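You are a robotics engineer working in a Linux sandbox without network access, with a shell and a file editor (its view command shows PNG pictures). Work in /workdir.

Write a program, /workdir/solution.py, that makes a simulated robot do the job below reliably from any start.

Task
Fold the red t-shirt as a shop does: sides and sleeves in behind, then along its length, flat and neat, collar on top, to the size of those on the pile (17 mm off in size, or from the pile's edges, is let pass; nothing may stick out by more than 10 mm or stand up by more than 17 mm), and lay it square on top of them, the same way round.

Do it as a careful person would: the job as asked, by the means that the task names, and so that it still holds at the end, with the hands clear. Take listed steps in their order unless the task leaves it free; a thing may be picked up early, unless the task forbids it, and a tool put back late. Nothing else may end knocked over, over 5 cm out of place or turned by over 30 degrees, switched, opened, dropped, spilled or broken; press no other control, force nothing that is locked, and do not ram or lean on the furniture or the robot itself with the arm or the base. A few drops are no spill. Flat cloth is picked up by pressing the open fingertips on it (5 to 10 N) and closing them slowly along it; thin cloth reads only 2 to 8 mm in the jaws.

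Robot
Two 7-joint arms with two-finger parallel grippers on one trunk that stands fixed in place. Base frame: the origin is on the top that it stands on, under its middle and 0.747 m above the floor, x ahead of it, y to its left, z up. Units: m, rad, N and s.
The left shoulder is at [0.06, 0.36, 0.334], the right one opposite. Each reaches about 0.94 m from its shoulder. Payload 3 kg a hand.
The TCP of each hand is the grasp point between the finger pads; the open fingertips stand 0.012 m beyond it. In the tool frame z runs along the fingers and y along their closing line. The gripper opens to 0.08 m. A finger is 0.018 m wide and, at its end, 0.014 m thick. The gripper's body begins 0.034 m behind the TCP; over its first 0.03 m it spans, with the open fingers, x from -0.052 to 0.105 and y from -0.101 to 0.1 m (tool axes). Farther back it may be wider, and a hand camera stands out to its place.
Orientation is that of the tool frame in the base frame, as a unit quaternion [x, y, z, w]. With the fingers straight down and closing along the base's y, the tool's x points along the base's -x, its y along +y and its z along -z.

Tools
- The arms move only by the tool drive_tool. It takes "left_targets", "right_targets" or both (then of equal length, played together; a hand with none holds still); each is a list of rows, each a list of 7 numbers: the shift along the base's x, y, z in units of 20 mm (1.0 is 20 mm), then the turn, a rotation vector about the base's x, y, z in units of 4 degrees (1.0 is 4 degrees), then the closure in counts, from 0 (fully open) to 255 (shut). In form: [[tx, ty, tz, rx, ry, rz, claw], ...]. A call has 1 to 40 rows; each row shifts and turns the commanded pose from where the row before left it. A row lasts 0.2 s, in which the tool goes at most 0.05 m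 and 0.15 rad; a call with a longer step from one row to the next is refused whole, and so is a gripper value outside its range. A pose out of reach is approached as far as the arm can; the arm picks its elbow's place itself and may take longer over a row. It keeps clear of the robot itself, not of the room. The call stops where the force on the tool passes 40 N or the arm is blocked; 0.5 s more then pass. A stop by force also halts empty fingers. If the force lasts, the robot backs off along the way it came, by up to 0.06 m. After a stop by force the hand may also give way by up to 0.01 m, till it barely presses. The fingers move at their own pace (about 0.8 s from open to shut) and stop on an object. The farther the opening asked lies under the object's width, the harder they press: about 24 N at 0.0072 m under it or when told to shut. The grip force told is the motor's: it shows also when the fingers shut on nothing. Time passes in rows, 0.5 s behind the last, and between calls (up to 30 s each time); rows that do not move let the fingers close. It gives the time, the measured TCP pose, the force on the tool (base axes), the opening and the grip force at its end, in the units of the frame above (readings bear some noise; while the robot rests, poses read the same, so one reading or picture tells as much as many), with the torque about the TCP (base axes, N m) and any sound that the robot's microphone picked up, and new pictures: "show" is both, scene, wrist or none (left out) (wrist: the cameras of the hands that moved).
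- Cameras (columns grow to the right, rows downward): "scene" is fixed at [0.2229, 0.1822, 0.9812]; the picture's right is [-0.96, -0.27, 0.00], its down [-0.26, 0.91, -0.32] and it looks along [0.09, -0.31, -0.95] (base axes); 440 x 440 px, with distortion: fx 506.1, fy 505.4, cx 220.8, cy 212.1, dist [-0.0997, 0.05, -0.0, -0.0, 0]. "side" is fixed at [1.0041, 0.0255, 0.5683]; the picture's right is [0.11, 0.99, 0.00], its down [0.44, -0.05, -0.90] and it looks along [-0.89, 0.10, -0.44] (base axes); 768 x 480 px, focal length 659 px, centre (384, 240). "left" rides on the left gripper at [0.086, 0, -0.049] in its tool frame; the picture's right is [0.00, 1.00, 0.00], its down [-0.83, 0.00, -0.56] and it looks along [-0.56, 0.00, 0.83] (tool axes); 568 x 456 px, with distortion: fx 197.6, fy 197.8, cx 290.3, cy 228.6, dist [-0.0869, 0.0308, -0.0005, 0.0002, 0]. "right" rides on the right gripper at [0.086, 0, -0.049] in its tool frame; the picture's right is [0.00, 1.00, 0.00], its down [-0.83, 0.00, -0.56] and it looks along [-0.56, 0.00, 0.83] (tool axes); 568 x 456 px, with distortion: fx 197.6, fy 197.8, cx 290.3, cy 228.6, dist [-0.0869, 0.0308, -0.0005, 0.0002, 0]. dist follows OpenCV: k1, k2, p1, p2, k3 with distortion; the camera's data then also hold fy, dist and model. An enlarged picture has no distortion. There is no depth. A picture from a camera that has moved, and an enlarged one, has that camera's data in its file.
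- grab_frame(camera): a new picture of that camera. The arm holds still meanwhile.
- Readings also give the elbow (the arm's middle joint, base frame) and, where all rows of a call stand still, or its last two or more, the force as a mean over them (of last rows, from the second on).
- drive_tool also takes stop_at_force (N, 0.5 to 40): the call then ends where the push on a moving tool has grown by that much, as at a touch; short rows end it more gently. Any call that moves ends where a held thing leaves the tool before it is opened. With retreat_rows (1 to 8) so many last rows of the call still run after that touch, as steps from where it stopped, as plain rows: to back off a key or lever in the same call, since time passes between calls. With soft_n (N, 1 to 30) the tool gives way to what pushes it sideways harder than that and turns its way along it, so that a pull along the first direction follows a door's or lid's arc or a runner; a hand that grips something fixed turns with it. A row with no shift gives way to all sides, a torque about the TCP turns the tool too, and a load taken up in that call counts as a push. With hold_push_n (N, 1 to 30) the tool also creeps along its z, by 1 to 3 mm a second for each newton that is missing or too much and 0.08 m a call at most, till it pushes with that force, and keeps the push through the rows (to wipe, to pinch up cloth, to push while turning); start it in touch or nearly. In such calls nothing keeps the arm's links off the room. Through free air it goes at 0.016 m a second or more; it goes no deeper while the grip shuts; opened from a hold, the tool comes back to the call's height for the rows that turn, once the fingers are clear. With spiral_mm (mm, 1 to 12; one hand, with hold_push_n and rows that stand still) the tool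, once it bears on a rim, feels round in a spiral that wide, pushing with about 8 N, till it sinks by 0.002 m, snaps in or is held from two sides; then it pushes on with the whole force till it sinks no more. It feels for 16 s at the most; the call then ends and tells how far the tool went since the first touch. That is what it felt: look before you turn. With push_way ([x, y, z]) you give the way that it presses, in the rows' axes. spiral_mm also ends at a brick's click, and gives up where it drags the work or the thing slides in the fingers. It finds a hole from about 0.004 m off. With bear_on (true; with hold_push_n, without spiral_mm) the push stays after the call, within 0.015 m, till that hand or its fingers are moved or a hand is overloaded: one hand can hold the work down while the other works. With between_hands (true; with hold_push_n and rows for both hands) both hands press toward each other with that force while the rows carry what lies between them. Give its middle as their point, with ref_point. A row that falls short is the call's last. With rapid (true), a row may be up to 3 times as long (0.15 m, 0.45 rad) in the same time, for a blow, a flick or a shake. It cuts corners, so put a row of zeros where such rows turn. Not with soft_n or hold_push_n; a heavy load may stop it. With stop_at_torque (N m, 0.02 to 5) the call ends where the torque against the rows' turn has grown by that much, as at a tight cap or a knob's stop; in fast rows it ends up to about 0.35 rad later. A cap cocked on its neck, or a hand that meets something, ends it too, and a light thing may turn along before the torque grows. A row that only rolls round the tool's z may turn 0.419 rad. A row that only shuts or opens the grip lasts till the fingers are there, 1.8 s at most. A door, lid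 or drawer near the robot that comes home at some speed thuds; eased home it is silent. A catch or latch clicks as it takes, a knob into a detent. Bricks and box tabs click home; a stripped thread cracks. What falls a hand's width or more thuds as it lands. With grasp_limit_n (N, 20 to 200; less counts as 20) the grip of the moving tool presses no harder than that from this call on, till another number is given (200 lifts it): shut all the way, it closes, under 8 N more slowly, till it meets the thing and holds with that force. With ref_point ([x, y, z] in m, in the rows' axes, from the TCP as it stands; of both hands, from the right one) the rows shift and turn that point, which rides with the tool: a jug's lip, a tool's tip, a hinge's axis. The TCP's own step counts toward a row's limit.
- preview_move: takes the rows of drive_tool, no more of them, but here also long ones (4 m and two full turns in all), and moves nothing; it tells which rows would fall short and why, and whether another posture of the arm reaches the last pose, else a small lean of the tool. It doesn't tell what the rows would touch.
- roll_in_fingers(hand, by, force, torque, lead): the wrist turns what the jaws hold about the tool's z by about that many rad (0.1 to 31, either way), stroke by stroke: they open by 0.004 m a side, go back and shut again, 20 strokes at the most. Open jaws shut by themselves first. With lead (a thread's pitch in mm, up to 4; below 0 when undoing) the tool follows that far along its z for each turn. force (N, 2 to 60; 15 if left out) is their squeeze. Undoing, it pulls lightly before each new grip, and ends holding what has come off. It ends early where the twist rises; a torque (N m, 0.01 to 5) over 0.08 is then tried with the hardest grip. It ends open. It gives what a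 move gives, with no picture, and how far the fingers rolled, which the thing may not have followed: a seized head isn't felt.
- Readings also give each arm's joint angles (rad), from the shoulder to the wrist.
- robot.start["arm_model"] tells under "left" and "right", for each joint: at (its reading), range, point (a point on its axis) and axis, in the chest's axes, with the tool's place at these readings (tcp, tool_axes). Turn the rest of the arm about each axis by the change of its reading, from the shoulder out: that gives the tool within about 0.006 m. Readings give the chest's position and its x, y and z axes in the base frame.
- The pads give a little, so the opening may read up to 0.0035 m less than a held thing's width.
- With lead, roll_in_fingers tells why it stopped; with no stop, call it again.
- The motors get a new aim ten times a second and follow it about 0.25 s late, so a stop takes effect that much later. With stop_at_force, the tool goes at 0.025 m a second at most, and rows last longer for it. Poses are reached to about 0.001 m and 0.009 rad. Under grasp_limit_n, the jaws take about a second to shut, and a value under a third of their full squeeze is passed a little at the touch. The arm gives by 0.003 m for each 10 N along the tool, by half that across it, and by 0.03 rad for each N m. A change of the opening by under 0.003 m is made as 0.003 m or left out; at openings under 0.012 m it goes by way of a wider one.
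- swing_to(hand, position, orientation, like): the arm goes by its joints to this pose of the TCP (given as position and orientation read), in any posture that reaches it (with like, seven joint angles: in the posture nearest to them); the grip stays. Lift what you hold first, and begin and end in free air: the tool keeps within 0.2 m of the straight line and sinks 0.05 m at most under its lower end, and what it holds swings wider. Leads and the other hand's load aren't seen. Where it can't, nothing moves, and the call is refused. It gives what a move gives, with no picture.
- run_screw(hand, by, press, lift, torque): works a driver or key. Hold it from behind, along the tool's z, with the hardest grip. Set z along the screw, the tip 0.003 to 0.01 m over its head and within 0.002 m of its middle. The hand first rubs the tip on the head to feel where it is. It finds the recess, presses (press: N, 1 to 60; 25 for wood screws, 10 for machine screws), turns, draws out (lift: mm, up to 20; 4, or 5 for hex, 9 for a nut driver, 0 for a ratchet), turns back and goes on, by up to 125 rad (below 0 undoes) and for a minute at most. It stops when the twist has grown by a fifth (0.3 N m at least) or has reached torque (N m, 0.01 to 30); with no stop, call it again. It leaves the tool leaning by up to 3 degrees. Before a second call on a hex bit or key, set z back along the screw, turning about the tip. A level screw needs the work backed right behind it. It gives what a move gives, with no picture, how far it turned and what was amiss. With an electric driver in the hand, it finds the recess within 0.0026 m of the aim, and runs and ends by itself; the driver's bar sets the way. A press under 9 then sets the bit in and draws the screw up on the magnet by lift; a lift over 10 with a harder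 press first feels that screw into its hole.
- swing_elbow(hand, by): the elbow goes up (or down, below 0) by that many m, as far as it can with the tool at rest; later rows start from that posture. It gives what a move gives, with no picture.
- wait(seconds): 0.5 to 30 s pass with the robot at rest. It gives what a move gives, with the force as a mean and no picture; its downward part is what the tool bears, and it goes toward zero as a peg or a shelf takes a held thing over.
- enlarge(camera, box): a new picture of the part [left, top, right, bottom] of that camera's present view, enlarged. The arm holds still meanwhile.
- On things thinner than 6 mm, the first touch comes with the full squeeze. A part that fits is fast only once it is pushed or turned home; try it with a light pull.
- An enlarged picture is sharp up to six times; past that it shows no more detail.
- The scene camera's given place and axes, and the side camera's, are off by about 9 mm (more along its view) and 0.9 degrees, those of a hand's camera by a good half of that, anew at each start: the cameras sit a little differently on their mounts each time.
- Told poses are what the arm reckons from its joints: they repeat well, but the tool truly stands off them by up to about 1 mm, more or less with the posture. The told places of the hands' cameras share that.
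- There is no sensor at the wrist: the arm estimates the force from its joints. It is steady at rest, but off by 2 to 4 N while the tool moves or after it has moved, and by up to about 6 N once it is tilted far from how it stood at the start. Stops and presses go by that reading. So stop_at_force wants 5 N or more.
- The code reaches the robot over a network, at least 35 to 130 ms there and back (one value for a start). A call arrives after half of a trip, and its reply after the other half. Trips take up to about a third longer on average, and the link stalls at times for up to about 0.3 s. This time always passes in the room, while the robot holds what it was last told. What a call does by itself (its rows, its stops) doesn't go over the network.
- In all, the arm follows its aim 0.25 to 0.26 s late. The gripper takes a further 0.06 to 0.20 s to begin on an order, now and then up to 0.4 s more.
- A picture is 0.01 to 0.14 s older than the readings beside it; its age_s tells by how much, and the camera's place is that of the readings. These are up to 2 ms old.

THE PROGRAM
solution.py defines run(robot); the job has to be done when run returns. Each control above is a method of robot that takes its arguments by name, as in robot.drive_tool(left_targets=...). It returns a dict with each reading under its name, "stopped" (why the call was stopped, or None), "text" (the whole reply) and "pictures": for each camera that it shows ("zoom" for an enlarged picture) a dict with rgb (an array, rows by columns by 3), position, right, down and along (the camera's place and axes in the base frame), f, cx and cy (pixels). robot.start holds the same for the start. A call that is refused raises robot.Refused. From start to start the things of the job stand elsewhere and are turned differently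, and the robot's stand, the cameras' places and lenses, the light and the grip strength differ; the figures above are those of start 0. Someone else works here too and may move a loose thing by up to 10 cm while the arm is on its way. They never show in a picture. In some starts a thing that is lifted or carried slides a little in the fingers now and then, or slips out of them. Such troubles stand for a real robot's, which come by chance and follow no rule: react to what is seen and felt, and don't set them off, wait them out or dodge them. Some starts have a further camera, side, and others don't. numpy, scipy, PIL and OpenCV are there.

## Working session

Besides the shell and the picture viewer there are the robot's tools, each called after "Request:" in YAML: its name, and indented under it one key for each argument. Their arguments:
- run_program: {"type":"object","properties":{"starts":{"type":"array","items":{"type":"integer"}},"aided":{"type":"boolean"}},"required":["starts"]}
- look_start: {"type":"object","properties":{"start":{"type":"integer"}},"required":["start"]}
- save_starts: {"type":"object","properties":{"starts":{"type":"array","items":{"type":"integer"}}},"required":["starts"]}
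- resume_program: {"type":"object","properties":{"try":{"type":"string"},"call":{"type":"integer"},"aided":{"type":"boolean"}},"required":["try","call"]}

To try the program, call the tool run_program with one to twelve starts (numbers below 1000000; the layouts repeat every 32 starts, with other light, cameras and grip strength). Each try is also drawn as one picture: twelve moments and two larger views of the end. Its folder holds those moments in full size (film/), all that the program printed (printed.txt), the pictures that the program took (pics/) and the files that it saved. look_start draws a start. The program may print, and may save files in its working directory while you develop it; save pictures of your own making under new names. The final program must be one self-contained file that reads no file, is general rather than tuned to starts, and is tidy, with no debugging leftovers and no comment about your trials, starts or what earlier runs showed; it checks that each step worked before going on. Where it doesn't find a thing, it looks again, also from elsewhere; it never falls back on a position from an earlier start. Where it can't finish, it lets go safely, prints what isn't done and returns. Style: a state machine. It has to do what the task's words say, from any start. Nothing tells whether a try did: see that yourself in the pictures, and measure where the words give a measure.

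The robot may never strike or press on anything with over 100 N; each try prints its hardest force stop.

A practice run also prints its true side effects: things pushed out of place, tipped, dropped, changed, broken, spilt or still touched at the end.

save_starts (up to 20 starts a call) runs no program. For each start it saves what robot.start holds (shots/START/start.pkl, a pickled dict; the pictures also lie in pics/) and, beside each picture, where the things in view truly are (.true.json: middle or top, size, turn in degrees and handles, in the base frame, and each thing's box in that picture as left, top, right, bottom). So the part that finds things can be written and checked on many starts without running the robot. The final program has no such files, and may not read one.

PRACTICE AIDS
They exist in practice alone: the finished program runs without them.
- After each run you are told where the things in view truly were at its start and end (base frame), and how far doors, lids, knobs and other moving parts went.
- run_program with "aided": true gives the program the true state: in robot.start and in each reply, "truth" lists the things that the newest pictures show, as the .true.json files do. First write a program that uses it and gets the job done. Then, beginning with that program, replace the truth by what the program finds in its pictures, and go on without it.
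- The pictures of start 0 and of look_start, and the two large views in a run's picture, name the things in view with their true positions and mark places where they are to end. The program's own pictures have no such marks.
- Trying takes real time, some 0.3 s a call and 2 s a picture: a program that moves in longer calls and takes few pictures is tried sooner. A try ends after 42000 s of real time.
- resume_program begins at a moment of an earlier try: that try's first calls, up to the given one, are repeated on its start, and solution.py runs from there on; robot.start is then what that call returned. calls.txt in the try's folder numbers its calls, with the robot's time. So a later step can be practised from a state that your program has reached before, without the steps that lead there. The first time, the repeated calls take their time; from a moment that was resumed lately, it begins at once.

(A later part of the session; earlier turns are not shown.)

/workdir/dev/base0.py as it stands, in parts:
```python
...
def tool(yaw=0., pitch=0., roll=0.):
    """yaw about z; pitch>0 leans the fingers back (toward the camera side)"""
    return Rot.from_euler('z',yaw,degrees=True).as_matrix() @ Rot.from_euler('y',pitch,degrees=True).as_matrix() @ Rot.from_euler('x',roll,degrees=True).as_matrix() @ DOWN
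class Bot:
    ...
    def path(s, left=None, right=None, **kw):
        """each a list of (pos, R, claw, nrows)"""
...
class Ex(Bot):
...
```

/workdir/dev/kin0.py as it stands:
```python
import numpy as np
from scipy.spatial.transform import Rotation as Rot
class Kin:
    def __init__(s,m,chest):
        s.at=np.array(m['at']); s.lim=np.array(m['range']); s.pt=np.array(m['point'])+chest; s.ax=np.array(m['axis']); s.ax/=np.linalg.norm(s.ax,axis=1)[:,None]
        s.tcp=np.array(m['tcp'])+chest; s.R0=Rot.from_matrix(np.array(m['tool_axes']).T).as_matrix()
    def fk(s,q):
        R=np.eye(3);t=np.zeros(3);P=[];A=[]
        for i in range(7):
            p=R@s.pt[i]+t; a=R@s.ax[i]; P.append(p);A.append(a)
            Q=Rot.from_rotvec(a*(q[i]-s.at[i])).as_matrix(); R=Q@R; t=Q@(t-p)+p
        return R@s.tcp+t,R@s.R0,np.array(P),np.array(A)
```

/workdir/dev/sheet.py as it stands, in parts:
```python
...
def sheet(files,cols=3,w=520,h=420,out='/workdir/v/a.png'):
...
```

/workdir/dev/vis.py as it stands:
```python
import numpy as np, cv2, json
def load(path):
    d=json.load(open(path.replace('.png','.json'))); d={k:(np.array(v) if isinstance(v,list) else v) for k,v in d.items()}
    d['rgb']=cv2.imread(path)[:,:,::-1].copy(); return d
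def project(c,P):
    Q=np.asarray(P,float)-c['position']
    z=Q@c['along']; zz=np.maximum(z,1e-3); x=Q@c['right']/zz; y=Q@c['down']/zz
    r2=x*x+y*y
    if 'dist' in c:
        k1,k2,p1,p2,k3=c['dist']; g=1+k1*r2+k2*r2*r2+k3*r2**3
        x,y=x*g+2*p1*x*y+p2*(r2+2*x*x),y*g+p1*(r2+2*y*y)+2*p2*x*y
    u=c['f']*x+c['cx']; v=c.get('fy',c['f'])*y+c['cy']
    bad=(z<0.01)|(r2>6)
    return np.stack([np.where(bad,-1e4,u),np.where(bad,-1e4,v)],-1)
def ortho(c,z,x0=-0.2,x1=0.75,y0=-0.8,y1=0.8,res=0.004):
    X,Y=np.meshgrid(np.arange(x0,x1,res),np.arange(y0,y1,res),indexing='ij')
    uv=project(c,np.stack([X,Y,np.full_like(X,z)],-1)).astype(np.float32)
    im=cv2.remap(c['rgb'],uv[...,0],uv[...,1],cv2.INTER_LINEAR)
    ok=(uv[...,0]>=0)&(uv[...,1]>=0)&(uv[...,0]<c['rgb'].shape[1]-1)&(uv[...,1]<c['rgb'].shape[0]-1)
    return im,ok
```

View /workdir/v/a.png

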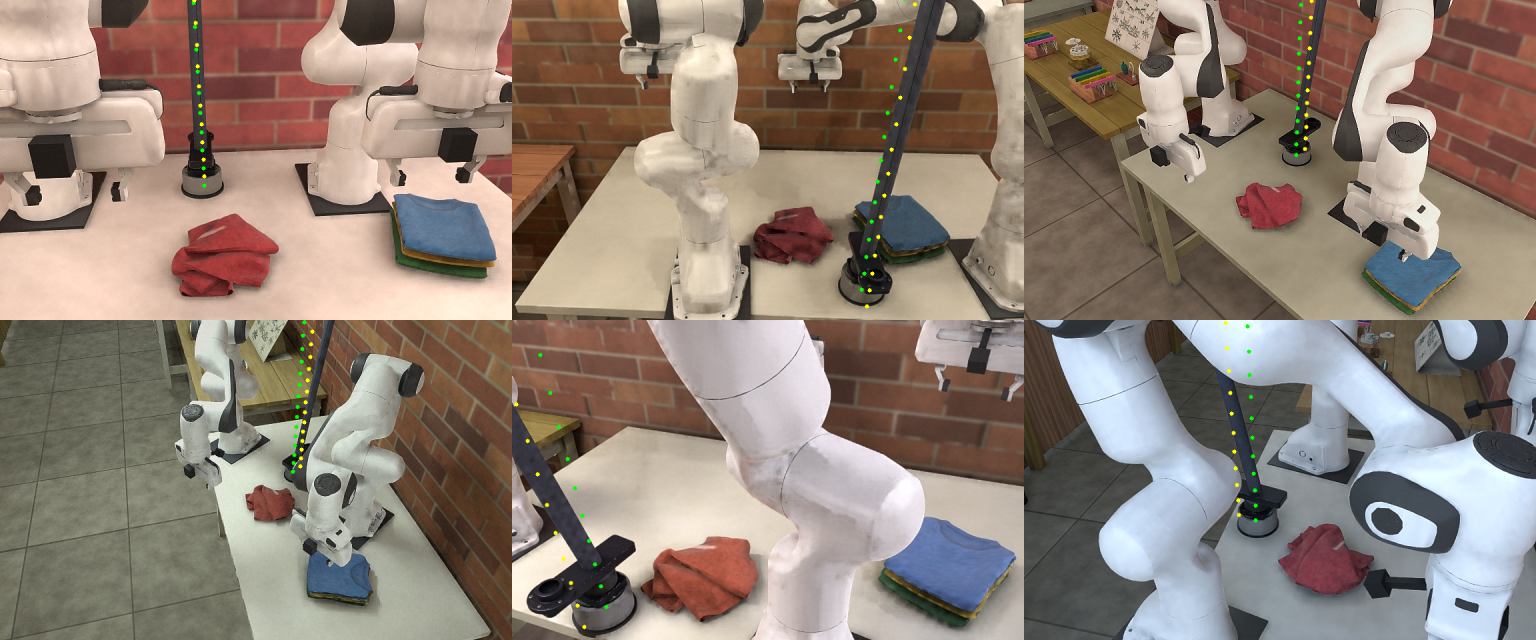

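```bash
cd /workdir/dev; cat > e4.py <<'E'
def run(robot):
    b=Ex(robot,-0.008)
    def j(h='right'):
        l=b.last; print(l['t'],l[h+'_position'],'q',l[h+'_joint angles'],'el',l[h+'_elbow'],l['stopped'] or '', [x for x in l['text'].split('\n') if ':' not in x or len(x)>100])
    b.path(left=[([0.45,0.55,0.35],tool(0),0,0)])
    for p,y in [([0.33,0.16,0.5],0),([0.33,-0.1,0.2],0),([0.36,-0.33,0.10],0),([0.30,-0.33,0.10],0),([0.5,-0.2,0.3],0),([0.2,-0.1,0.1],0),([0.2,-0.1,0.1],90),([0.2,-0.1,0.1],-60),([0.4,0,0.7],0),([0.4,0,0.8],0),([0.4,-0.2,0.3],0),([0.4,-0.2,0.3],120),([0.4,-0.2,0.3],170),([0.4,-0.2,0.3],60),([0.4,-0.2,0.3],-60),([0.4,-0.2,0.3],-120),([0.4,-0.2,0.3],0)]:
        print(p,y); b.path(right=[(p,tool(y),0,0)]); j()
    r=robot.preview_move(right_targets=[[-10,-8,-12,0,0,0,0]]); print(r['text'], list(r))
    r=robot.preview_move(right_targets=[[5,0,0,0,0,0,0]]); print(r['text'])
    t=time.time()
    b.last=robot.swing_to(hand='right',position=[0.4,-0.1,0.3],orientation=list(Rot.from_matrix(tool(0)).as_quat()),like=[0.6,0,0,2.3,0,0.8,0.6]); j(); print(b.last['text'])
    b.last=robot.swing_elbow(hand='right',by=-0.05); j()
    b.path(right=[([0.45,-0.1,0.3],None,0,0)]); j()
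    b.path(right=[([0.35,-0.1,0.3],None,0,0)]); j()
    b.last=robot.swing_elbow(hand='right',by=0.1); j()
    for rows in ([[0,0,0,0,0,0,255]],[[0,0,0,0,0,0,0]],[[0,0,0.01,0,0,0,255]],[[0,0,0.01,0,0,0,0]]*4,[[0,0,0.05,0,0,0,200]],[[0,0,0.5,0,0,0,255]],[[0,0,0,0,0,0,255]],[[0,0,0.2,0,0,0,0]],[[0,0,0,0,0,0,0]]):
        b.last=robot.drive_tool(right_targets=rows); print(rows,b.last['t'],b.last['right_opening'])
    b.last=robot.drive_tool(right_targets=[[7,0,0,0,0,0,0]],rapid=True); j()
    b.last=robot.drive_tool(right_targets=[[-7,0,0,0,0,0,0],[0,0,7,0,0,0,0],[0,0,7,0,0,0,0]],rapid=True); j()
    b.last=robot.drive_tool(right_targets=[[0,0,-2.4,0,0,0,0]]*5); j()
E
cat base0.py e4.py > ../solution.py
```

```text
(no output)
```

Request:
run_program:
  starts: [0]

```text
start 0: the program ran to its end; ended at 71 s after 37 calls; force stops 0; side effects: none; picture: runs/007_start0/film.png
truly, at the start (base frame, m): red t-shirt middle [0.292, 0.045, 0.014], its own corners (two of the hem, then the upper outer ends) [[0.328, 0.087, -0.004], [0.291, 0.038, -0.006], [0.236, 0.087, -0.006], [0.38, -0.041, -0.006]], the middle of its top edge [0.265, -0.006, -0.005], 22% lying open; folded blue t-shirt middle [0.279, 0.497, 0.045], turned 71.0 degrees; folded yellow t-shirt middle [0.271, 0.503, 0.023], turned 72.0 degrees; folded green t-shirt middle [0.275, 0.494, 0.003], turned 70.0 degrees
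truly, at the end (base frame, m): red t-shirt middle [0.292, 0.045, 0.014], its own corners (two of the hem, then the upper outer ends) [[0.328, 0.087, -0.004], [0.291, 0.038, -0.006], [0.236, 0.087, -0.006], [0.38, -0.041, -0.006]], the middle of its top edge [0.265, -0.006, -0.005], 22% lying open; folded blue t-shirt middle [0.279, 0.497, 0.045], turned 71.0 degrees; folded yellow t-shirt middle [0.271, 0.503, 0.023], turned 72.0 degrees; folded green t-shirt middle [0.275, 0.494, 0.003], turned 70.0 degrees
] 0
46.4 [0.3992, -0.1992, 0.3008] q [-0.504, -0.771, 0.876, 2.611, 0.627, 1.173, -0.079] el [-0.0689, -0.2162, 0.5969]  []
right hand would fall short: row 1 (row 1: joint 4 at its end (1 is at the shoulder); short by 0.177 m and 0.0 rad; no clear posture reaches the last pose from here) ['stopped', 'text', 'right hand would fall short', 'pictures']
every row is in reach
49.2 [0.3999, -0.0998, 0.2997] q [0.621, -0.321, 0.031, 2.505, 0.012, 0.96, 0.646] el [0.0409, -0.3709, 0.6602]  []
t: 49.2
left_position: [0.4504, 0.5502, 0.35]
left_orientation: [0.001, 1.0, 0.0, 0.0]
left_ft_force: [1.6, -0.3, 0.0]
left_ft_torque: [0.03, 0.19, -0.02]
left_opening: 0.08
left_gripper_force: 0.1
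left_joint angles: [-0.143, -0.374, -0.286, 2.4, -0.117, 1.103, -0.36]
left_elbow: [0.0162, 0.3769, 0.6571]
right_position: [0.3999, -0.0998, 0.2997]
right_orientation: [0.002, 1.0, 0.0, -0.001]
right_ft_force: [-1.8, 0.3, 0.6]
right_ft_torque: [-0.19, -0.23, -0.08]
right_opening: 0.08
right_gripper_force: 0.1
right_joint angles: [0.621, -0.321, 0.031, 2.505, 0.012, 0.96, 0.646]
right_elbow: [0.0409, -0.3709, 0.6602]
chest position: [-0.0001, 0.0002, 0.3341]
chest axes: [[1.0, 0.0001, 0.0], [-0.0001, 1.0, 0.0], [0.0, 0.0, 1.0]]
hardest press of base, trunk or arm so far: 110 N
stops so far: 4
51.4 [0.4, -0.0999, 0.2999] q [-0.447, -0.63, 1.021, 2.47, 0.595, 1.117, 0.188] el [-0.046, -0.231, 0.6149]  []
52.5 [0.4505, -0.1002, 0.3002] q [-0.62, -0.482, 1.133, 2.353, 0.501, 1.066, 0.206] el [0.0099, -0.2319, 0.63]  []
53.7 [0.3497, -0.1002, 0.2997] q [-0.291, -0.775, 0.946, 2.576, 0.663, 1.175, 0.201] el [-0.0999, -0.2423, 0.594]  []
55.4 [0.3502, -0.1, 0.2994] q [0.309, -0.485, 0.408, 2.611, 0.225, 0.993, 0.553] el [-0.027, -0.3529, 0.6489]  []
[[0, 0, 0, 0, 0, 0, 255]] 57.0 0.0
[[0, 0, 0, 0, 0, 0, 0]] 58.4 0.08
[[0, 0, 0.01, 0, 0, 0, 255]] 59.8 0.0
[[0, 0, 0.01, 0, 0, 0, 0], [0, 0, 0.01, 0, 0, 0, 0], [0, 0, 0.01, 0, 0, 0, 0], [0, 0, 0.01, 0, 0, 0, 0]] 62.0 0.08
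[[0, 0, 0.05, 0, 0, 0, 200]] 63.4 0.0175
[[0, 0, 0.5, 0, 0, 0, 255]] 64.7 0.0
[[0, 0, 0, 0, 0, 0, 255]] 65.5 0.0
[[0, 0, 0.2, 0, 0, 0, 0]] 66.8 0.08
[[0, 0, 0, 0, 0, 0, 0]] 67.6 0.08
68.4 [0.4897, -0.1006, 0.3154] q [0.169, -0.12, 0.365, 2.243, 0.054, 1.019, 0.504] el [0.0929, -0.325, 0.6572]  []
69.7 [0.3486, -0.1003, 0.5948] q [0.288, -0.485, 0.302, 1.85, 0.141, 1.751, 0.586] el [-0.0222, -0.3589, 0.65]  []
71.3 [0.3496, -0.1004, 0.3558] q [0.319, -0.546, 0.367, 2.512, 0.206, 1.155, 0.557] el [-0.043, -0.3629, 0.6442]  []
```

```bash
cd /workdir/runs; d=$(ls -d */ | tail -1); head -c 5000 $d/printed.txt
```

```text
[0.33, 0.16, 0.5] 0
4.3 [0.3297, 0.1599, 0.5] q [0.651, 0.103, 0.473, 1.522, -0.049, 1.531, 1.126] el [0.1211, -0.2661, 0.6409]  []
[0.33, -0.1, 0.2] 0
6.7 [0.3296, -0.1004, 0.1995] q [0.518, -0.307, 0.267, 2.782, 0.141, 0.66, 0.661] el [0.0321, -0.3512, 0.659]  []
[0.36, -0.33, 0.1] 0
8.7 [0.36, -0.3307, 0.1006] q [0.173, -0.143, -0.091, 3.028, -0.047, 0.258, 0.126] el [0.097, -0.3612, 0.659]  []
[0.3, -0.33, 0.1] 0
12.2 [0.3167, -0.3298, 0.0999] q [-0.892, -0.922, 1.527, 3.032, 1.445, 0.929, -0.756] el [-0.0331, -0.1139, 0.5279]  ['right hand out of reach, approached as far as the arm can: row 2 (row 2: joint 4 at its end (1 is at the shoulder); short by 0.016 m and 0.0 rad)']
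[0.5, -0.2, 0.3] 0
14.4 [0.5005, -0.2003, 0.3009] q [-1.14, -0.941, 1.265, 2.304, 0.904, 1.356, -0.328] el [0.0311, -0.1082, 0.5399]  []
[0.2, -0.1, 0.1] 0
STOP stopped in row 7 (right hand): the arm was blocked (upper arm on something outside); the commanded pose is now the measured one
17.3 [0.3244, -0.1464, 0.1796] q [-0.487, -1.054, 1.326, 2.798, 1.164, 1.159, -0.099] el [-0.137, -0.1651, 0.5071] stopped in row 7 (right hand): the arm was blocked (upper arm on something outside); the commanded pose is now the measured one ['the right upper arm leant on something, up to 110 N', 'stopped in row 7 (right hand): the arm was blocked (upper arm on something outside); the commanded pose is now the measured one']
[0.2, -0.1, 0.1] 90
STOP stopped in row 3 (right hand): the arm was blocked (upper arm on something outside); the commanded pose is now the measured one
18.3 [0.3183, -0.145, 0.1757] q [-0.461, -1.042, 1.33, 2.813, 1.171, 1.141, -0.166] el [-0.14, -0.1711, 0.5099] stopped in row 3 (right hand): the arm was blocked (upper arm on something outside); the commanded pose is now the measured one ['the right upper arm leant on something, up to 25 N', 'stopped in row 3 (right hand): the arm was blocked (upper arm on something outside); the commanded pose is now the measured one']
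[0.2, -0.1, 0.1] -60
STOP stopped in row 2 (right hand): the arm was blocked (upper arm on something outside); the commanded pose is now the measured one
19.2 [0.3173, -0.1452, 0.1742] q [-0.461, -1.042, 1.333, 2.815, 1.176, 1.143, -0.138] el [-0.14, -0.1711, 0.5099] stopped in row 2 (right hand): the arm was blocked (upper arm on something outside); the commanded pose is now the measured one ['the right upper arm leant on something, up to 37 N', 'stopped in row 2 (right hand): the arm was blocked (upper arm on something outside); the commanded pose is now the measured one']
[0.4, 0, 0.7] 0
STOP stopped in row 2 (right hand): the arm was blocked (upper arm on something outside); the commanded pose is now the measured one
21.0 [0.3202, -0.1404, 0.1929] q [-0.41, -0.955, 1.241, 2.801, 1.059, 1.098, -0.073] el [-0.1309, -0.1919, 0.5381] stopped in row 2 (right hand): the arm was blocked (upper arm on something outside); the commanded pose is now the measured one ['the right upper arm leant on something, up to 36 N', 'stopped in row 2 (right hand): the arm was blocked (upper arm on something outside); the commanded pose is now the measured one']
[0.4, 0, 0.8] 0
24.7 [0.3905, -0.0168, 0.7301] q [-1.714, -0.433, 1.78, 0.562, 0.637, 2.375, 0.579] el [0.1609, -0.2249, 0.6138]  ['right hand out of reach, approached as far as the arm can: row 13 (row 13: the arm is stretched; short by 0.028 m and 0.0 rad)']
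[0.4, -0.2, 0.3] 0
28.0 [0.4002, -0.2, 0.3003] q [-0.569, -0.824, 0.927, 2.604, 0.679, 1.208, -0.12] el [-0.0719, -0.1979, 0.585]  []
[0.4, -0.2, 0.3] 120
31.6 [0.4011, -0.1996, 0.3001] q [-0.164, -0.583, 0.579, 2.637, 0.361, 1.037, -1.95] el [-0.0471, -0.297, 0.6359]  []
[0.4, -0.2, 0.3] 170
33.6 [0.3994, -0.2003, 0.2998] q [0.017, -0.539, 0.408, 2.649, 0.246, 1.009, -2.726] el [-0.038, -0.329, 0.6442]  []
[0.4, -0.2, 0.3] 60
37.0 [0.3994, -0.2006, 0.2998] q [-0.37, -0.684, 0.766, 2.63, 0.517, 1.101, -1.021] el [-0.0629, -0.251, 0.616]  []
[0.4, -0.2, 0.3] -60
40.6 [0.3997, -0.2003, 0.2996] q [-0.733, -1.016, 1.033, 2.585, 0.841, 1.353, 0.799] el [-0.0751, -0.142, 0.536]  []
[0.4, -0.2, 0.3] -120
42.8 [0.3994, -0.201, 0.3005] q [-0.827, -1.152, 1.07, 2.569, 0.935, 1.468, 1.766] el [-0.071, -0.1099, 0.499]  []
[0.4, -0.2, 0.3] 0
46.4 [0.3992, -0.1992, 0.3008] q [-0.504, -0.771, 0.876, 2.611, 0.627, 1.173, -0.079] el [-0.0689, -0.2162, 0.5969]  []
right hand would fall short: row 1 (row 1: joint 4 at its end (1 is at the shoulder); short by 0.177 m and 0.0 rad; no clear posture reaches the last pose from here) ['stopped', 'text', 'right hand would fall short', 'pictures']
every row is in reach
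49.2 [0.3999, -0.0998, 0.2997] q [0.621, -0.321, 0.031, 2.505, 0.012, 0.96, 0.646] el [0.0409, -0.3709, 0.6602]  []
t: 49.2
left_position: [0.4504, 0.5502, 0.35]
left_orientation: [0.001, 1.0, 0.0, 0.0]
left_ft_force: [1.6, -0.3, 0.0]
left_ft_torque: [0.03, 0.19, -0.02]
left_opening: 0.08
left_gripper_force: 0.1
left_joint angles: [-0.143, -0.374, -0.286, 2.4, -0.117, 1.103, -0.
```

```bash
cd /workdir; cat > dev/t1.py <<'E'
import sys; sys.path.insert(0,'dev')
from kin0 import *; from base0 import tool
import pickle
np.set_printoptions(precision=3,suppress=True)
d=pickle.load(open('shots/0/start.pkl','rb'))
k=Kin(d['arm_model']['right'],np.array(d['chest position']))
def go(q,p1,R1,n=30,W=np.ones(7)):
    p0,R0,_,_=k.fk(q); dr=Rot.from_matrix(R1@R0.T).as_rotvec()
    for i in range(1,n+1):
        pt=p0+(np.array(p1)-p0)*i/n; Rt=Rot.from_rotvec(dr*i/n).as_matrix()@R0
        for it in range(2):
            p,R,P,A=k.fk(q); J=np.vstack([np.cross(A,p-P).T,A.T])*W
            e=np.r_[pt-p,Rot.from_matrix(Rt@R.T).as_rotvec()]
            q=q+W*(J.T@np.linalg.solve(J@J.T+1e-5*np.eye(6),e))
    return q
obs=[([0.33,0.16,0.5],0,[0.651, 0.103, 0.473, 1.522, -0.049, 1.531, 1.126]),([0.33,-0.1,0.2],0,[0.518, -0.307, 0.267, 2.782, 0.141, 0.66, 0.661]),([0.36,-0.33,0.1],0,[0.173, -0.143, -0.091, 3.028, -0.047, 0.258, 0.126])]
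q=np.array(d['right_joint angles'])
for p,y,o in obs:
    print(go(q,p,tool(y)),o); q=np.array(o)
q=np.array([-0.569, -0.824, 0.927, 2.604, 0.679, 1.208, -0.12])
for y,o in [(120,[-0.164, -0.583, 0.579, 2.637, 0.361, 1.037, -1.95]),(170,[0.017, -0.539, 0.408, 2.649, 0.246, 1.009, -2.726]),(60,[-0.37, -0.684, 0.766, 2.63, 0.517, 1.101, -1.021]),(-60,[-0.733, -1.016, 1.033, 2.585, 0.841, 1.353, 0.799]),(-120,[-0.827, -1.152, 1.07, 2.569, 0.935, 1.468, 1.766])]:
    print(go(q,[0.4,-0.2,0.3],tool(y)),o); q=np.array(o)
E
python3 dev/t1.py
```

```text
[ 0.66   0.1    0.462  1.524 -0.045  1.528  1.122] [0.651, 0.103, 0.473, 1.522, -0.049, 1.531, 1.126]
[ 0.528 -0.305  0.257  2.778  0.124  0.662  0.676] [0.518, -0.307, 0.267, 2.782, 0.141, 0.66, 0.661]
[ 0.18  -0.139 -0.099  3.028 -0.055  0.252  0.136] [0.173, -0.143, -0.091, 3.028, -0.047, 0.258, 0.126]
[-0.162 -0.587  0.579  2.641  0.359  1.038 -1.946] [-0.164, -0.583, 0.579, 2.637, 0.361, 1.037, -1.95]
[ 0.006 -0.54   0.42   2.647  0.25   1.009 -2.73 ] [0.017, -0.539, 0.408, 2.649, 0.246, 1.009, -2.726]
[-0.361 -0.676  0.759  2.628  0.505  1.097 -1.018] [-0.37, -0.684, 0.766, 2.63, 0.517, 1.101, -1.021]
[-0.734 -1.014  1.032  2.583  0.843  1.351  0.798] [-0.733, -1.016, 1.033, 2.585, 0.841, 1.353, 0.799]
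[-0.863 -1.208  1.082  2.562  0.974  1.514  1.737] [-0.827, -1.152, 1.07, 2.569, 0.935, 1.468, 1.766]
```

```bash
cd /workdir/dev; cat > e5.py <<'E'
def run(robot):
    b=Ex(robot,-0.008); print('wall',time.time())
    b.path(left=[([0.38,0.30,0.50],tool(0,22),0,0)],right=[([0.38,-0.30,0.50],tool(0,22),0,0)],show='both')
    pickle.dump(b.last,open('survey.pkl','wb'))
    print(b.last['left_elbow'],b.last['right_elbow'],b.last['stopped'],time.time())
E
cat base0.py e5.py > ../solution.py
```

```text
(no output)
```

Request:
run_program:
  starts: [0,1,2,3,4,5,6,7,12,15,17,18]
  aided: true

```text
start 0: the program ran to its end; ended at 2 s after 1 calls; force stops 0; side effects: none; picture: runs/008_start0/film.png
truly, at the start (base frame, m): red t-shirt middle [0.292, 0.045, 0.014], its own corners (two of the hem, then the upper outer ends) [[0.328, 0.087, -0.004], [0.291, 0.038, -0.006], [0.236, 0.087, -0.006], [0.38, -0.041, -0.006]], the middle of its top edge [0.265, -0.006, -0.005], 22% lying open; folded blue t-shirt middle [0.279, 0.497, 0.045], turned 71.0 degrees; folded yellow t-shirt middle [0.271, 0.503, 0.023], turned 72.0 degrees; folded green t-shirt middle [0.275, 0.494, 0.003], turned 70.0 degrees
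truly, at the end (base frame, m): red t-shirt middle [0.292, 0.045, 0.014], its own corners (two of the hem, then the upper outer ends) [[0.328, 0.087, -0.004], [0.291, 0.038, -0.006], [0.236, 0.087, -0.006], [0.38, -0.041, -0.006]], the middle of its top edge [0.265, -0.006, -0.005], 22% lying open
wall 1799034699.8671591
[-0.0059, 0.3642, 0.6542] [-0.004, -0.3791, 0.6539] None 1799034702.5344415

start 1: the program ran to its end; ended at 3 s after 1 calls; force stops 0; side effects: none; picture: runs/008_start1/film.png
truly, at the start (base frame, m): red t-shirt middle [0.221, 0.137, 0.02], its own corners (two of the hem, then the upper outer ends) [[0.274, 0.153, 0.001], [0.216, 0.132, 0.0], [0.197, 0.203, -0.001], [0.248, 0.017, -0.001]], the middle of its top edge [0.17, 0.109, 0.0], 22% lying open; folded blue t-shirt middle [0.216, 0.567, 0.05], turned 83.0 degrees
truly, at the end (base frame, m): red t-shirt middle [0.221, 0.137, 0.02], its own corners (two of the hem, then the upper outer ends) [[0.274, 0.153, 0.001], [0.216, 0.132, 0.0], [0.197, 0.203, -0.001], [0.248, 0.017, -0.001]], the middle of its top edge [0.17, 0.109, 0.0], 22% lying open
wall 1799034680.9051275
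[-0.009, 0.292, 0.6462] [-0.0039, -0.386, 0.653] None 1799034684.0817282

start 2: the program ran to its end; ended at 2 s after 1 calls; force stops 0; side effects: none; picture: runs/008_start2/film.png
truly, at the start (base frame, m): red t-shirt middle [0.213, -0.05, 0.017], its own corners (two of the hem, then the upper outer ends) [[0.266, -0.033, -0.002], [0.208, -0.056, -0.003], [0.188, 0.015, -0.004], [0.244, -0.17, -0.004]], the middle of its top edge [0.164, -0.08, -0.003], 22% lying open; folded blue t-shirt middle [0.4, 0.418, 0.047], turned 72.0 degrees; folded yellow t-shirt middle [0.391, 0.425, 0.026], turned 73.0 degrees; folded green t-shirt middle [0.396, 0.419, 0.005], turned 70.0 degrees
truly, at the end (base frame, m): red t-shirt middle [0.213, -0.05, 0.017], its own corners (two of the hem, then the upper outer ends) [[0.266, -0.033, -0.002], [0.208, -0.056, -0.003], [0.188, 0.015, -0.004], [0.244, -0.17, -0.004]], the middle of its top edge [0.164, -0.08, -0.003], 22% lying open
wall 1799034700.026847
[-0.007, 0.3619, 0.6541] [-0.007, -0.3721, 0.653] None 1799034702.6276681

start 3: the program ran to its end; ended at 2 s after 1 calls; force stops 0; side effects: none; picture: runs/008_start3/film.png
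truly, at the start (base frame, m): red t-shirt middle [0.212, 0.062, 0.018], its own corners (two of the hem, then the upper outer ends) [[0.259, 0.093, -0.001], [0.209, 0.056, -0.003], [0.17, 0.119, -0.003], [0.273, -0.045, -0.003]], the middle of its top edge [0.172, 0.021, -0.002], 22% lying open; folded blue t-shirt middle [0.334, 0.395, 0.048], turned 63.0 degrees; folded yellow t-shirt middle [0.327, 0.401, 0.027], turned 65.0 degrees; folded green t-shirt middle [0.33, 0.392, 0.006], turned 62.0 degrees
truly, at the end (base frame, m): red t-shirt middle [0.212, 0.062, 0.018], its own corners (two of the hem, then the upper outer ends) [[0.259, 0.093, -0.001], [0.209, 0.056, -0.003], [0.17, 0.119, -0.003], [0.273, -0.045, -0.003]], the middle of its top edge [0.172, 0.021, -0.002], 22% lying open
wall 1799034682.989731
[-0.0091, 0.3379, 0.6531] [-0.0041, -0.388, 0.6529] None 1799034686.2714198

start 4: the program ran to its end; ended at 2 s after 1 calls; force stops 0; side effects: none; picture: runs/008_start4/film.png
truly, at the start (base frame, m): red t-shirt middle [0.212, -0.065, 0.018], its own corners (two of the hem, then the upper outer ends) [[0.169, -0.1, -0.001], [0.215, -0.058, -0.002], [0.259, -0.117, -0.002], [0.142, 0.036, -0.002]], the middle of its top edge [0.248, -0.02, -0.002], 22% lying open; folded blue t-shirt middle [0.342, -0.422, 0.048], turned -82.0 degrees; folded yellow t-shirt middle [0.353, -0.425, 0.027], turned -81.0 degrees; folded green t-shirt middle [0.347, -0.423, 0.007], turned -84.0 degrees
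truly, at the end (base frame, m): red t-shirt middle [0.212, -0.065, 0.018], its own corners (two of the hem, then the upper outer ends) [[0.169, -0.1, -0.001], [0.215, -0.058, -0.002], [0.259, -0.117, -0.002], [0.142, 0.036, -0.002]], the middle of its top edge [0.248, -0.02, -0.002], 22% lying open
wall 1799034698.6114492
[-0.0112, 0.3, 0.6469] [-0.0083, -0.352, 0.6531] None 1799034701.2513032

start 5: the program ran to its end; ended at 3 s after 1 calls; force stops 0; side effects: none; picture: runs/008_start5/film.png
truly, at the start (base frame, m): red t-shirt middle [0.187, 0.141, 0.017], its own corners (two of the hem, then the upper outer ends) [[0.14, 0.112, -0.002], [0.19, 0.147, -0.003], [0.227, 0.084, -0.004], [0.129, 0.25, -0.003]], the middle of its top edge [0.228, 0.182, -0.003], 22% lying open
truly, at the end (base frame, m): red t-shirt middle [0.187, 0.141, 0.017], its own corners (two of the hem, then the upper outer ends) [[0.14, 0.112, -0.002], [0.19, 0.147, -0.003], [0.227, 0.084, -0.004], [0.129, 0.25, -0.003]], the middle of its top edge [0.228, 0.182, -0.003], 22% lying open
wall 1799034682.0705416
[-0.0089, 0.3269, 0.6509] [-0.0031, -0.392, 0.6529] None 1799034685.7584975

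start 6: the program ran to its end; ended at 2 s after 1 calls; force stops 0; side effects: none; picture: runs/008_start6/film.png
truly, at the start (base frame, m): red t-shirt middle [0.223, -0.053, 0.021], its own corners (two of the hem, then the upper outer ends) [[0.271, -0.025, 0.003], [0.219, -0.059, 0.001], [0.185, 0.007, 0.001], [0.276, -0.164, 0.001]], the middle of its top edge [0.18, -0.091, 0.001], 22% lying open; folded blue t-shirt middle [0.306, 0.247, 0.052], turned 106.0 degrees; folded yellow t-shirt middle [0.295, 0.241, 0.03], turned 107.0 degrees
truly, at the end (base frame, m): red t-shirt middle [0.223, -0.053, 0.021], its own corners (two of the hem, then the upper outer ends) [[0.271, -0.025, 0.003], [0.219, -0.059, 0.001], [0.185, 0.007, 0.001], [0.276, -0.164, 0.001]], the middle of its top edge [0.18, -0.091, 0.001], 22% lying open
wall 1799034700.393384
[-0.006, 0.3859, 0.6531] [-0.0081, -0.356, 0.653] None 1799034703.3060043

start 7: the program ran to its end; ended at 3 s after 1 calls; force stops 0; side effects: none; picture: runs/008_start7/film.png
truly, at the start (base frame, m): red t-shirt middle [0.155, -0.117, 0.017], its own corners (two of the hem, then the upper outer ends) [[0.114, -0.155, -0.002], [0.157, -0.11, -0.003], [0.206, -0.165, -0.004], [0.076, -0.022, -0.003]], the middle of its top edge [0.187, -0.069, -0.003], 22% lying open; folded blue t-shirt middle [0.374, -0.514, 0.047], turned -105.0 degrees; folded yellow t-shirt middle [0.382, -0.517, 0.026], turned -103.0 degrees; folded green t-shirt middle [0.376, -0.509, 0.005], turned -106.0 degrees
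truly, at the end (base frame, m): red t-shirt middle [0.155, -0.117, 0.017], its own corners (two of the hem, then the upper outer ends) [[0.114, -0.155, -0.002], [0.157, -0.11, -0.003], [0.206, -0.165, -0.004], [0.076, -0.022, -0.003]], the middle of its top edge [0.187, -0.069, -0.003], 22% lying open
wall 1799034697.4876888
[-0.0071, 0.2659, 0.6389] [-0.0088, -0.3239, 0.651] None 1799034700.616358

start 12: the program ran to its end; ended at 3 s after 1 calls; force stops 0; side effects: none; picture: runs/008_start12/film.png
truly, at the start (base frame, m): red t-shirt middle [0.248, -0.149, 0.014], its own corners (two of the hem, then the upper outer ends) [[0.195, -0.164, -0.005], [0.253, -0.144, -0.007], [0.271, -0.215, -0.007], [0.223, -0.028, -0.007]], the middle of its top edge [0.299, -0.121, -0.006], 22% lying open; folded blue t-shirt middle [0.381, -0.523, 0.044], turned -107.0 degrees; folded green t-shirt middle [0.382, -0.518, 0.002], turned -108.0 degrees
truly, at the end (base frame, m): red t-shirt middle [0.248, -0.149, 0.014], its own corners (two of the hem, then the upper outer ends) [[0.195, -0.164, -0.005], [0.253, -0.144, -0.007], [0.271, -0.215, -0.007], [0.223, -0.028, -0.007]], the middle of its top edge [0.299, -0.121, -0.006], 22% lying open
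wall 1799034681.37169
[-0.001, 0.406, 0.6519] [-0.0029, -0.3829, 0.654] None 1799034684.6911054

start 15: the program ran to its end; ended at 3 s after 1 calls; force stops 0; side effects: none; picture: runs/008_start15/film.png
truly, at the start (base frame, m): red t-shirt middle [0.171, 0.152, 0.015], its own corners (two of the hem, then the upper outer ends) [[0.225, 0.164, -0.004], [0.166, 0.147, -0.006], [0.152, 0.22, -0.006], [0.19, 0.031, -0.006]], the middle of its top edge [0.119, 0.128, -0.005], 22% lying open; folded blue t-shirt middle [0.189, 0.534, 0.045], turned 63.0 degrees; folded green t-shirt middle [0.186, 0.536, 0.003], turned 61.0 degrees
truly, at the end (base frame, m): red t-shirt middle [0.171, 0.152, 0.015], its own corners (two of the hem, then the upper outer ends) [[0.225, 0.164, -0.004], [0.166, 0.147, -0.006], [0.152, 0.22, -0.006], [0.19, 0.031, -0.006]], the middle of its top edge [0.119, 0.128, -0.005], 22% lying open
wall 1799034682.291876
[-0.0032, 0.382, 0.654] [-0.0, -0.4051, 0.6519] None 1799034685.9098568

start 17: the program ran to its end; ended at 2 s after 1 calls; force stops 0; side effects: none; picture: runs/008_start17/film.png
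truly, at the start (base frame, m): red t-shirt middle [0.199, 0.056, 0.019], its own corners (two of the hem, then the upper outer ends) [[0.252, 0.039, 0.0], [0.192, 0.055, -0.002], [0.217, 0.124, -0.002], [0.152, -0.058, -0.002]], the middle of its top edge [0.141, 0.062, -0.001], 22% lying open; folded blue t-shirt middle [0.408, 0.484, 0.049], turned 30.0 degrees; folded yellow t-shirt middle [0.404, 0.489, 0.028], turned 32.0 degrees; folded green t-shirt middle [0.403, 0.481, 0.007], turned 29.0 degrees
truly, at the end (base frame, m): red t-shirt middle [0.199, 0.056, 0.019], its own corners (two of the hem, then the upper outer ends) [[0.252, 0.039, 0.0], [0.192, 0.055, -0.002], [0.217, 0.124, -0.002], [0.152, -0.058, -0.002]], the middle of its top edge [0.141, 0.062, -0.001], 22% lying open
wall 1799034682.6669884
[-0.01, 0.3231, 0.6509] [-0.0031, -0.3889, 0.6529] None 1799034686.1537914

start 18: the program ran to its end; ended at 3 s after 1 calls; force stops 0; side effects: none; picture: runs/008_start18/film.png
truly, at the start (base frame, m): red t-shirt middle [0.136, 0.124, 0.015], its own corners (two of the hem, then the upper outer ends) [[0.095, 0.086, -0.004], [0.138, 0.131, -0.005], [0.186, 0.075, -0.006], [0.058, 0.22, -0.006]], the middle of its top edge [0.169, 0.172, -0.005], 22% lying open
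truly, at the end (base frame, m): red t-shirt middle [0.136, 0.124, 0.015], its own corners (two of the hem, then the upper outer ends) [[0.095, 0.086, -0.004], [0.138, 0.131, -0.005], [0.186, 0.075, -0.006], [0.058, 0.22, -0.006]], the middle of its top edge [0.169, 0.172, -0.005], 22% lying open
wall 1799034698.1145449
[-0.0101, 0.3271, 0.651] [-0.002, -0.394, 0.6529] None 1799034701.435504
```

```bash
cd /workdir/runs; for d in 008*; do echo $d $(cat $d/printed.txt); done; ls 008_start0 008_start0/pics
```

```text
008_start0 wall 1799034699.8671591 [-0.0059, 0.3642, 0.6542] [-0.004, -0.3791, 0.6539] None 1799034702.5344415
008_start1 wall 1799034680.9051275 [-0.009, 0.292, 0.6462] [-0.0039, -0.386, 0.653] None 1799034684.0817282
008_start12 wall 1799034681.37169 [-0.001, 0.406, 0.6519] [-0.0029, -0.3829, 0.654] None 1799034684.6911054
008_start15 wall 1799034682.291876 [-0.0032, 0.382, 0.654] [-0.0, -0.4051, 0.6519] None 1799034685.9098568
008_start17 wall 1799034682.6669884 [-0.01, 0.3231, 0.6509] [-0.0031, -0.3889, 0.6529] None 1799034686.1537914
008_start18 wall 1799034698.1145449 [-0.0101, 0.3271, 0.651] [-0.002, -0.394, 0.6529] None 1799034701.435504
008_start2 wall 1799034700.026847 [-0.007, 0.3619, 0.6541] [-0.007, -0.3721, 0.653] None 1799034702.6276681
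008_start3 wall 1799034682.989731 [-0.0091, 0.3379, 0.6531] [-0.0041, -0.388, 0.6529] None 1799034686.2714198
008_start4 wall 1799034698.6114492 [-0.0112, 0.3, 0.6469] [-0.0083, -0.352, 0.6531] None 1799034701.2513032
008_start5 wall 1799034682.0705416 [-0.0089, 0.3269, 0.6509] [-0.0031, -0.392, 0.6529] None 1799034685.7584975
008_start6 wall 1799034700.393384 [-0.006, 0.3859, 0.6531] [-0.0081, -0.356, 0.653] None 1799034703.3060043
008_start7 wall 1799034697.4876888 [-0.0071, 0.2659, 0.6389] [-0.0088, -0.3239, 0.651] None 1799034700.616358
008_start0:
calls.txt
film
film.png
pics
printed.txt
solution.py
survey.pkl

008_start0/pics:
000_left.json
000_left.png
000_right.json
000_right.png
000_scene.json
000_scene.png
000_side.json
000_side.png
001_left.json
001_left.png
001_right.json
001_right.png
001_scene.json
001_scene.png
```

```bash
cd /workdir; python3 - <<'E'
import sys; sys.path.insert(0,'dev')
from vis import *; from sheet import sheet
import pickle
ims=[]
for s in [0,2,4,5,6,7,12,15,17,18,1,3]:
    P=pickle.load(open(f'runs/008_start{s}/survey.pkl','rb'))['pictures']
    a,_=ortho(P['left'],-0.005,-0.4,0.85,-1,1,0.004); b,_=ortho(P['right'],-0.005,-0.4,0.85,-1,1,0.004)
    a[:,:250]=b[:,:250]; a=a[:,:,::-1].copy()
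    for x in (0,0.5): cv2.line(a,(0,int((x+.4)/.004)),(500,int((x+.4)/.004)),(0,255,255),1)
    cv2.putText(a,str(s),(5,25),0,0.8,(255,255,0),2); ims.append(a)
sheet(ims,3,500,313)
E
```

```text
(no output)
```

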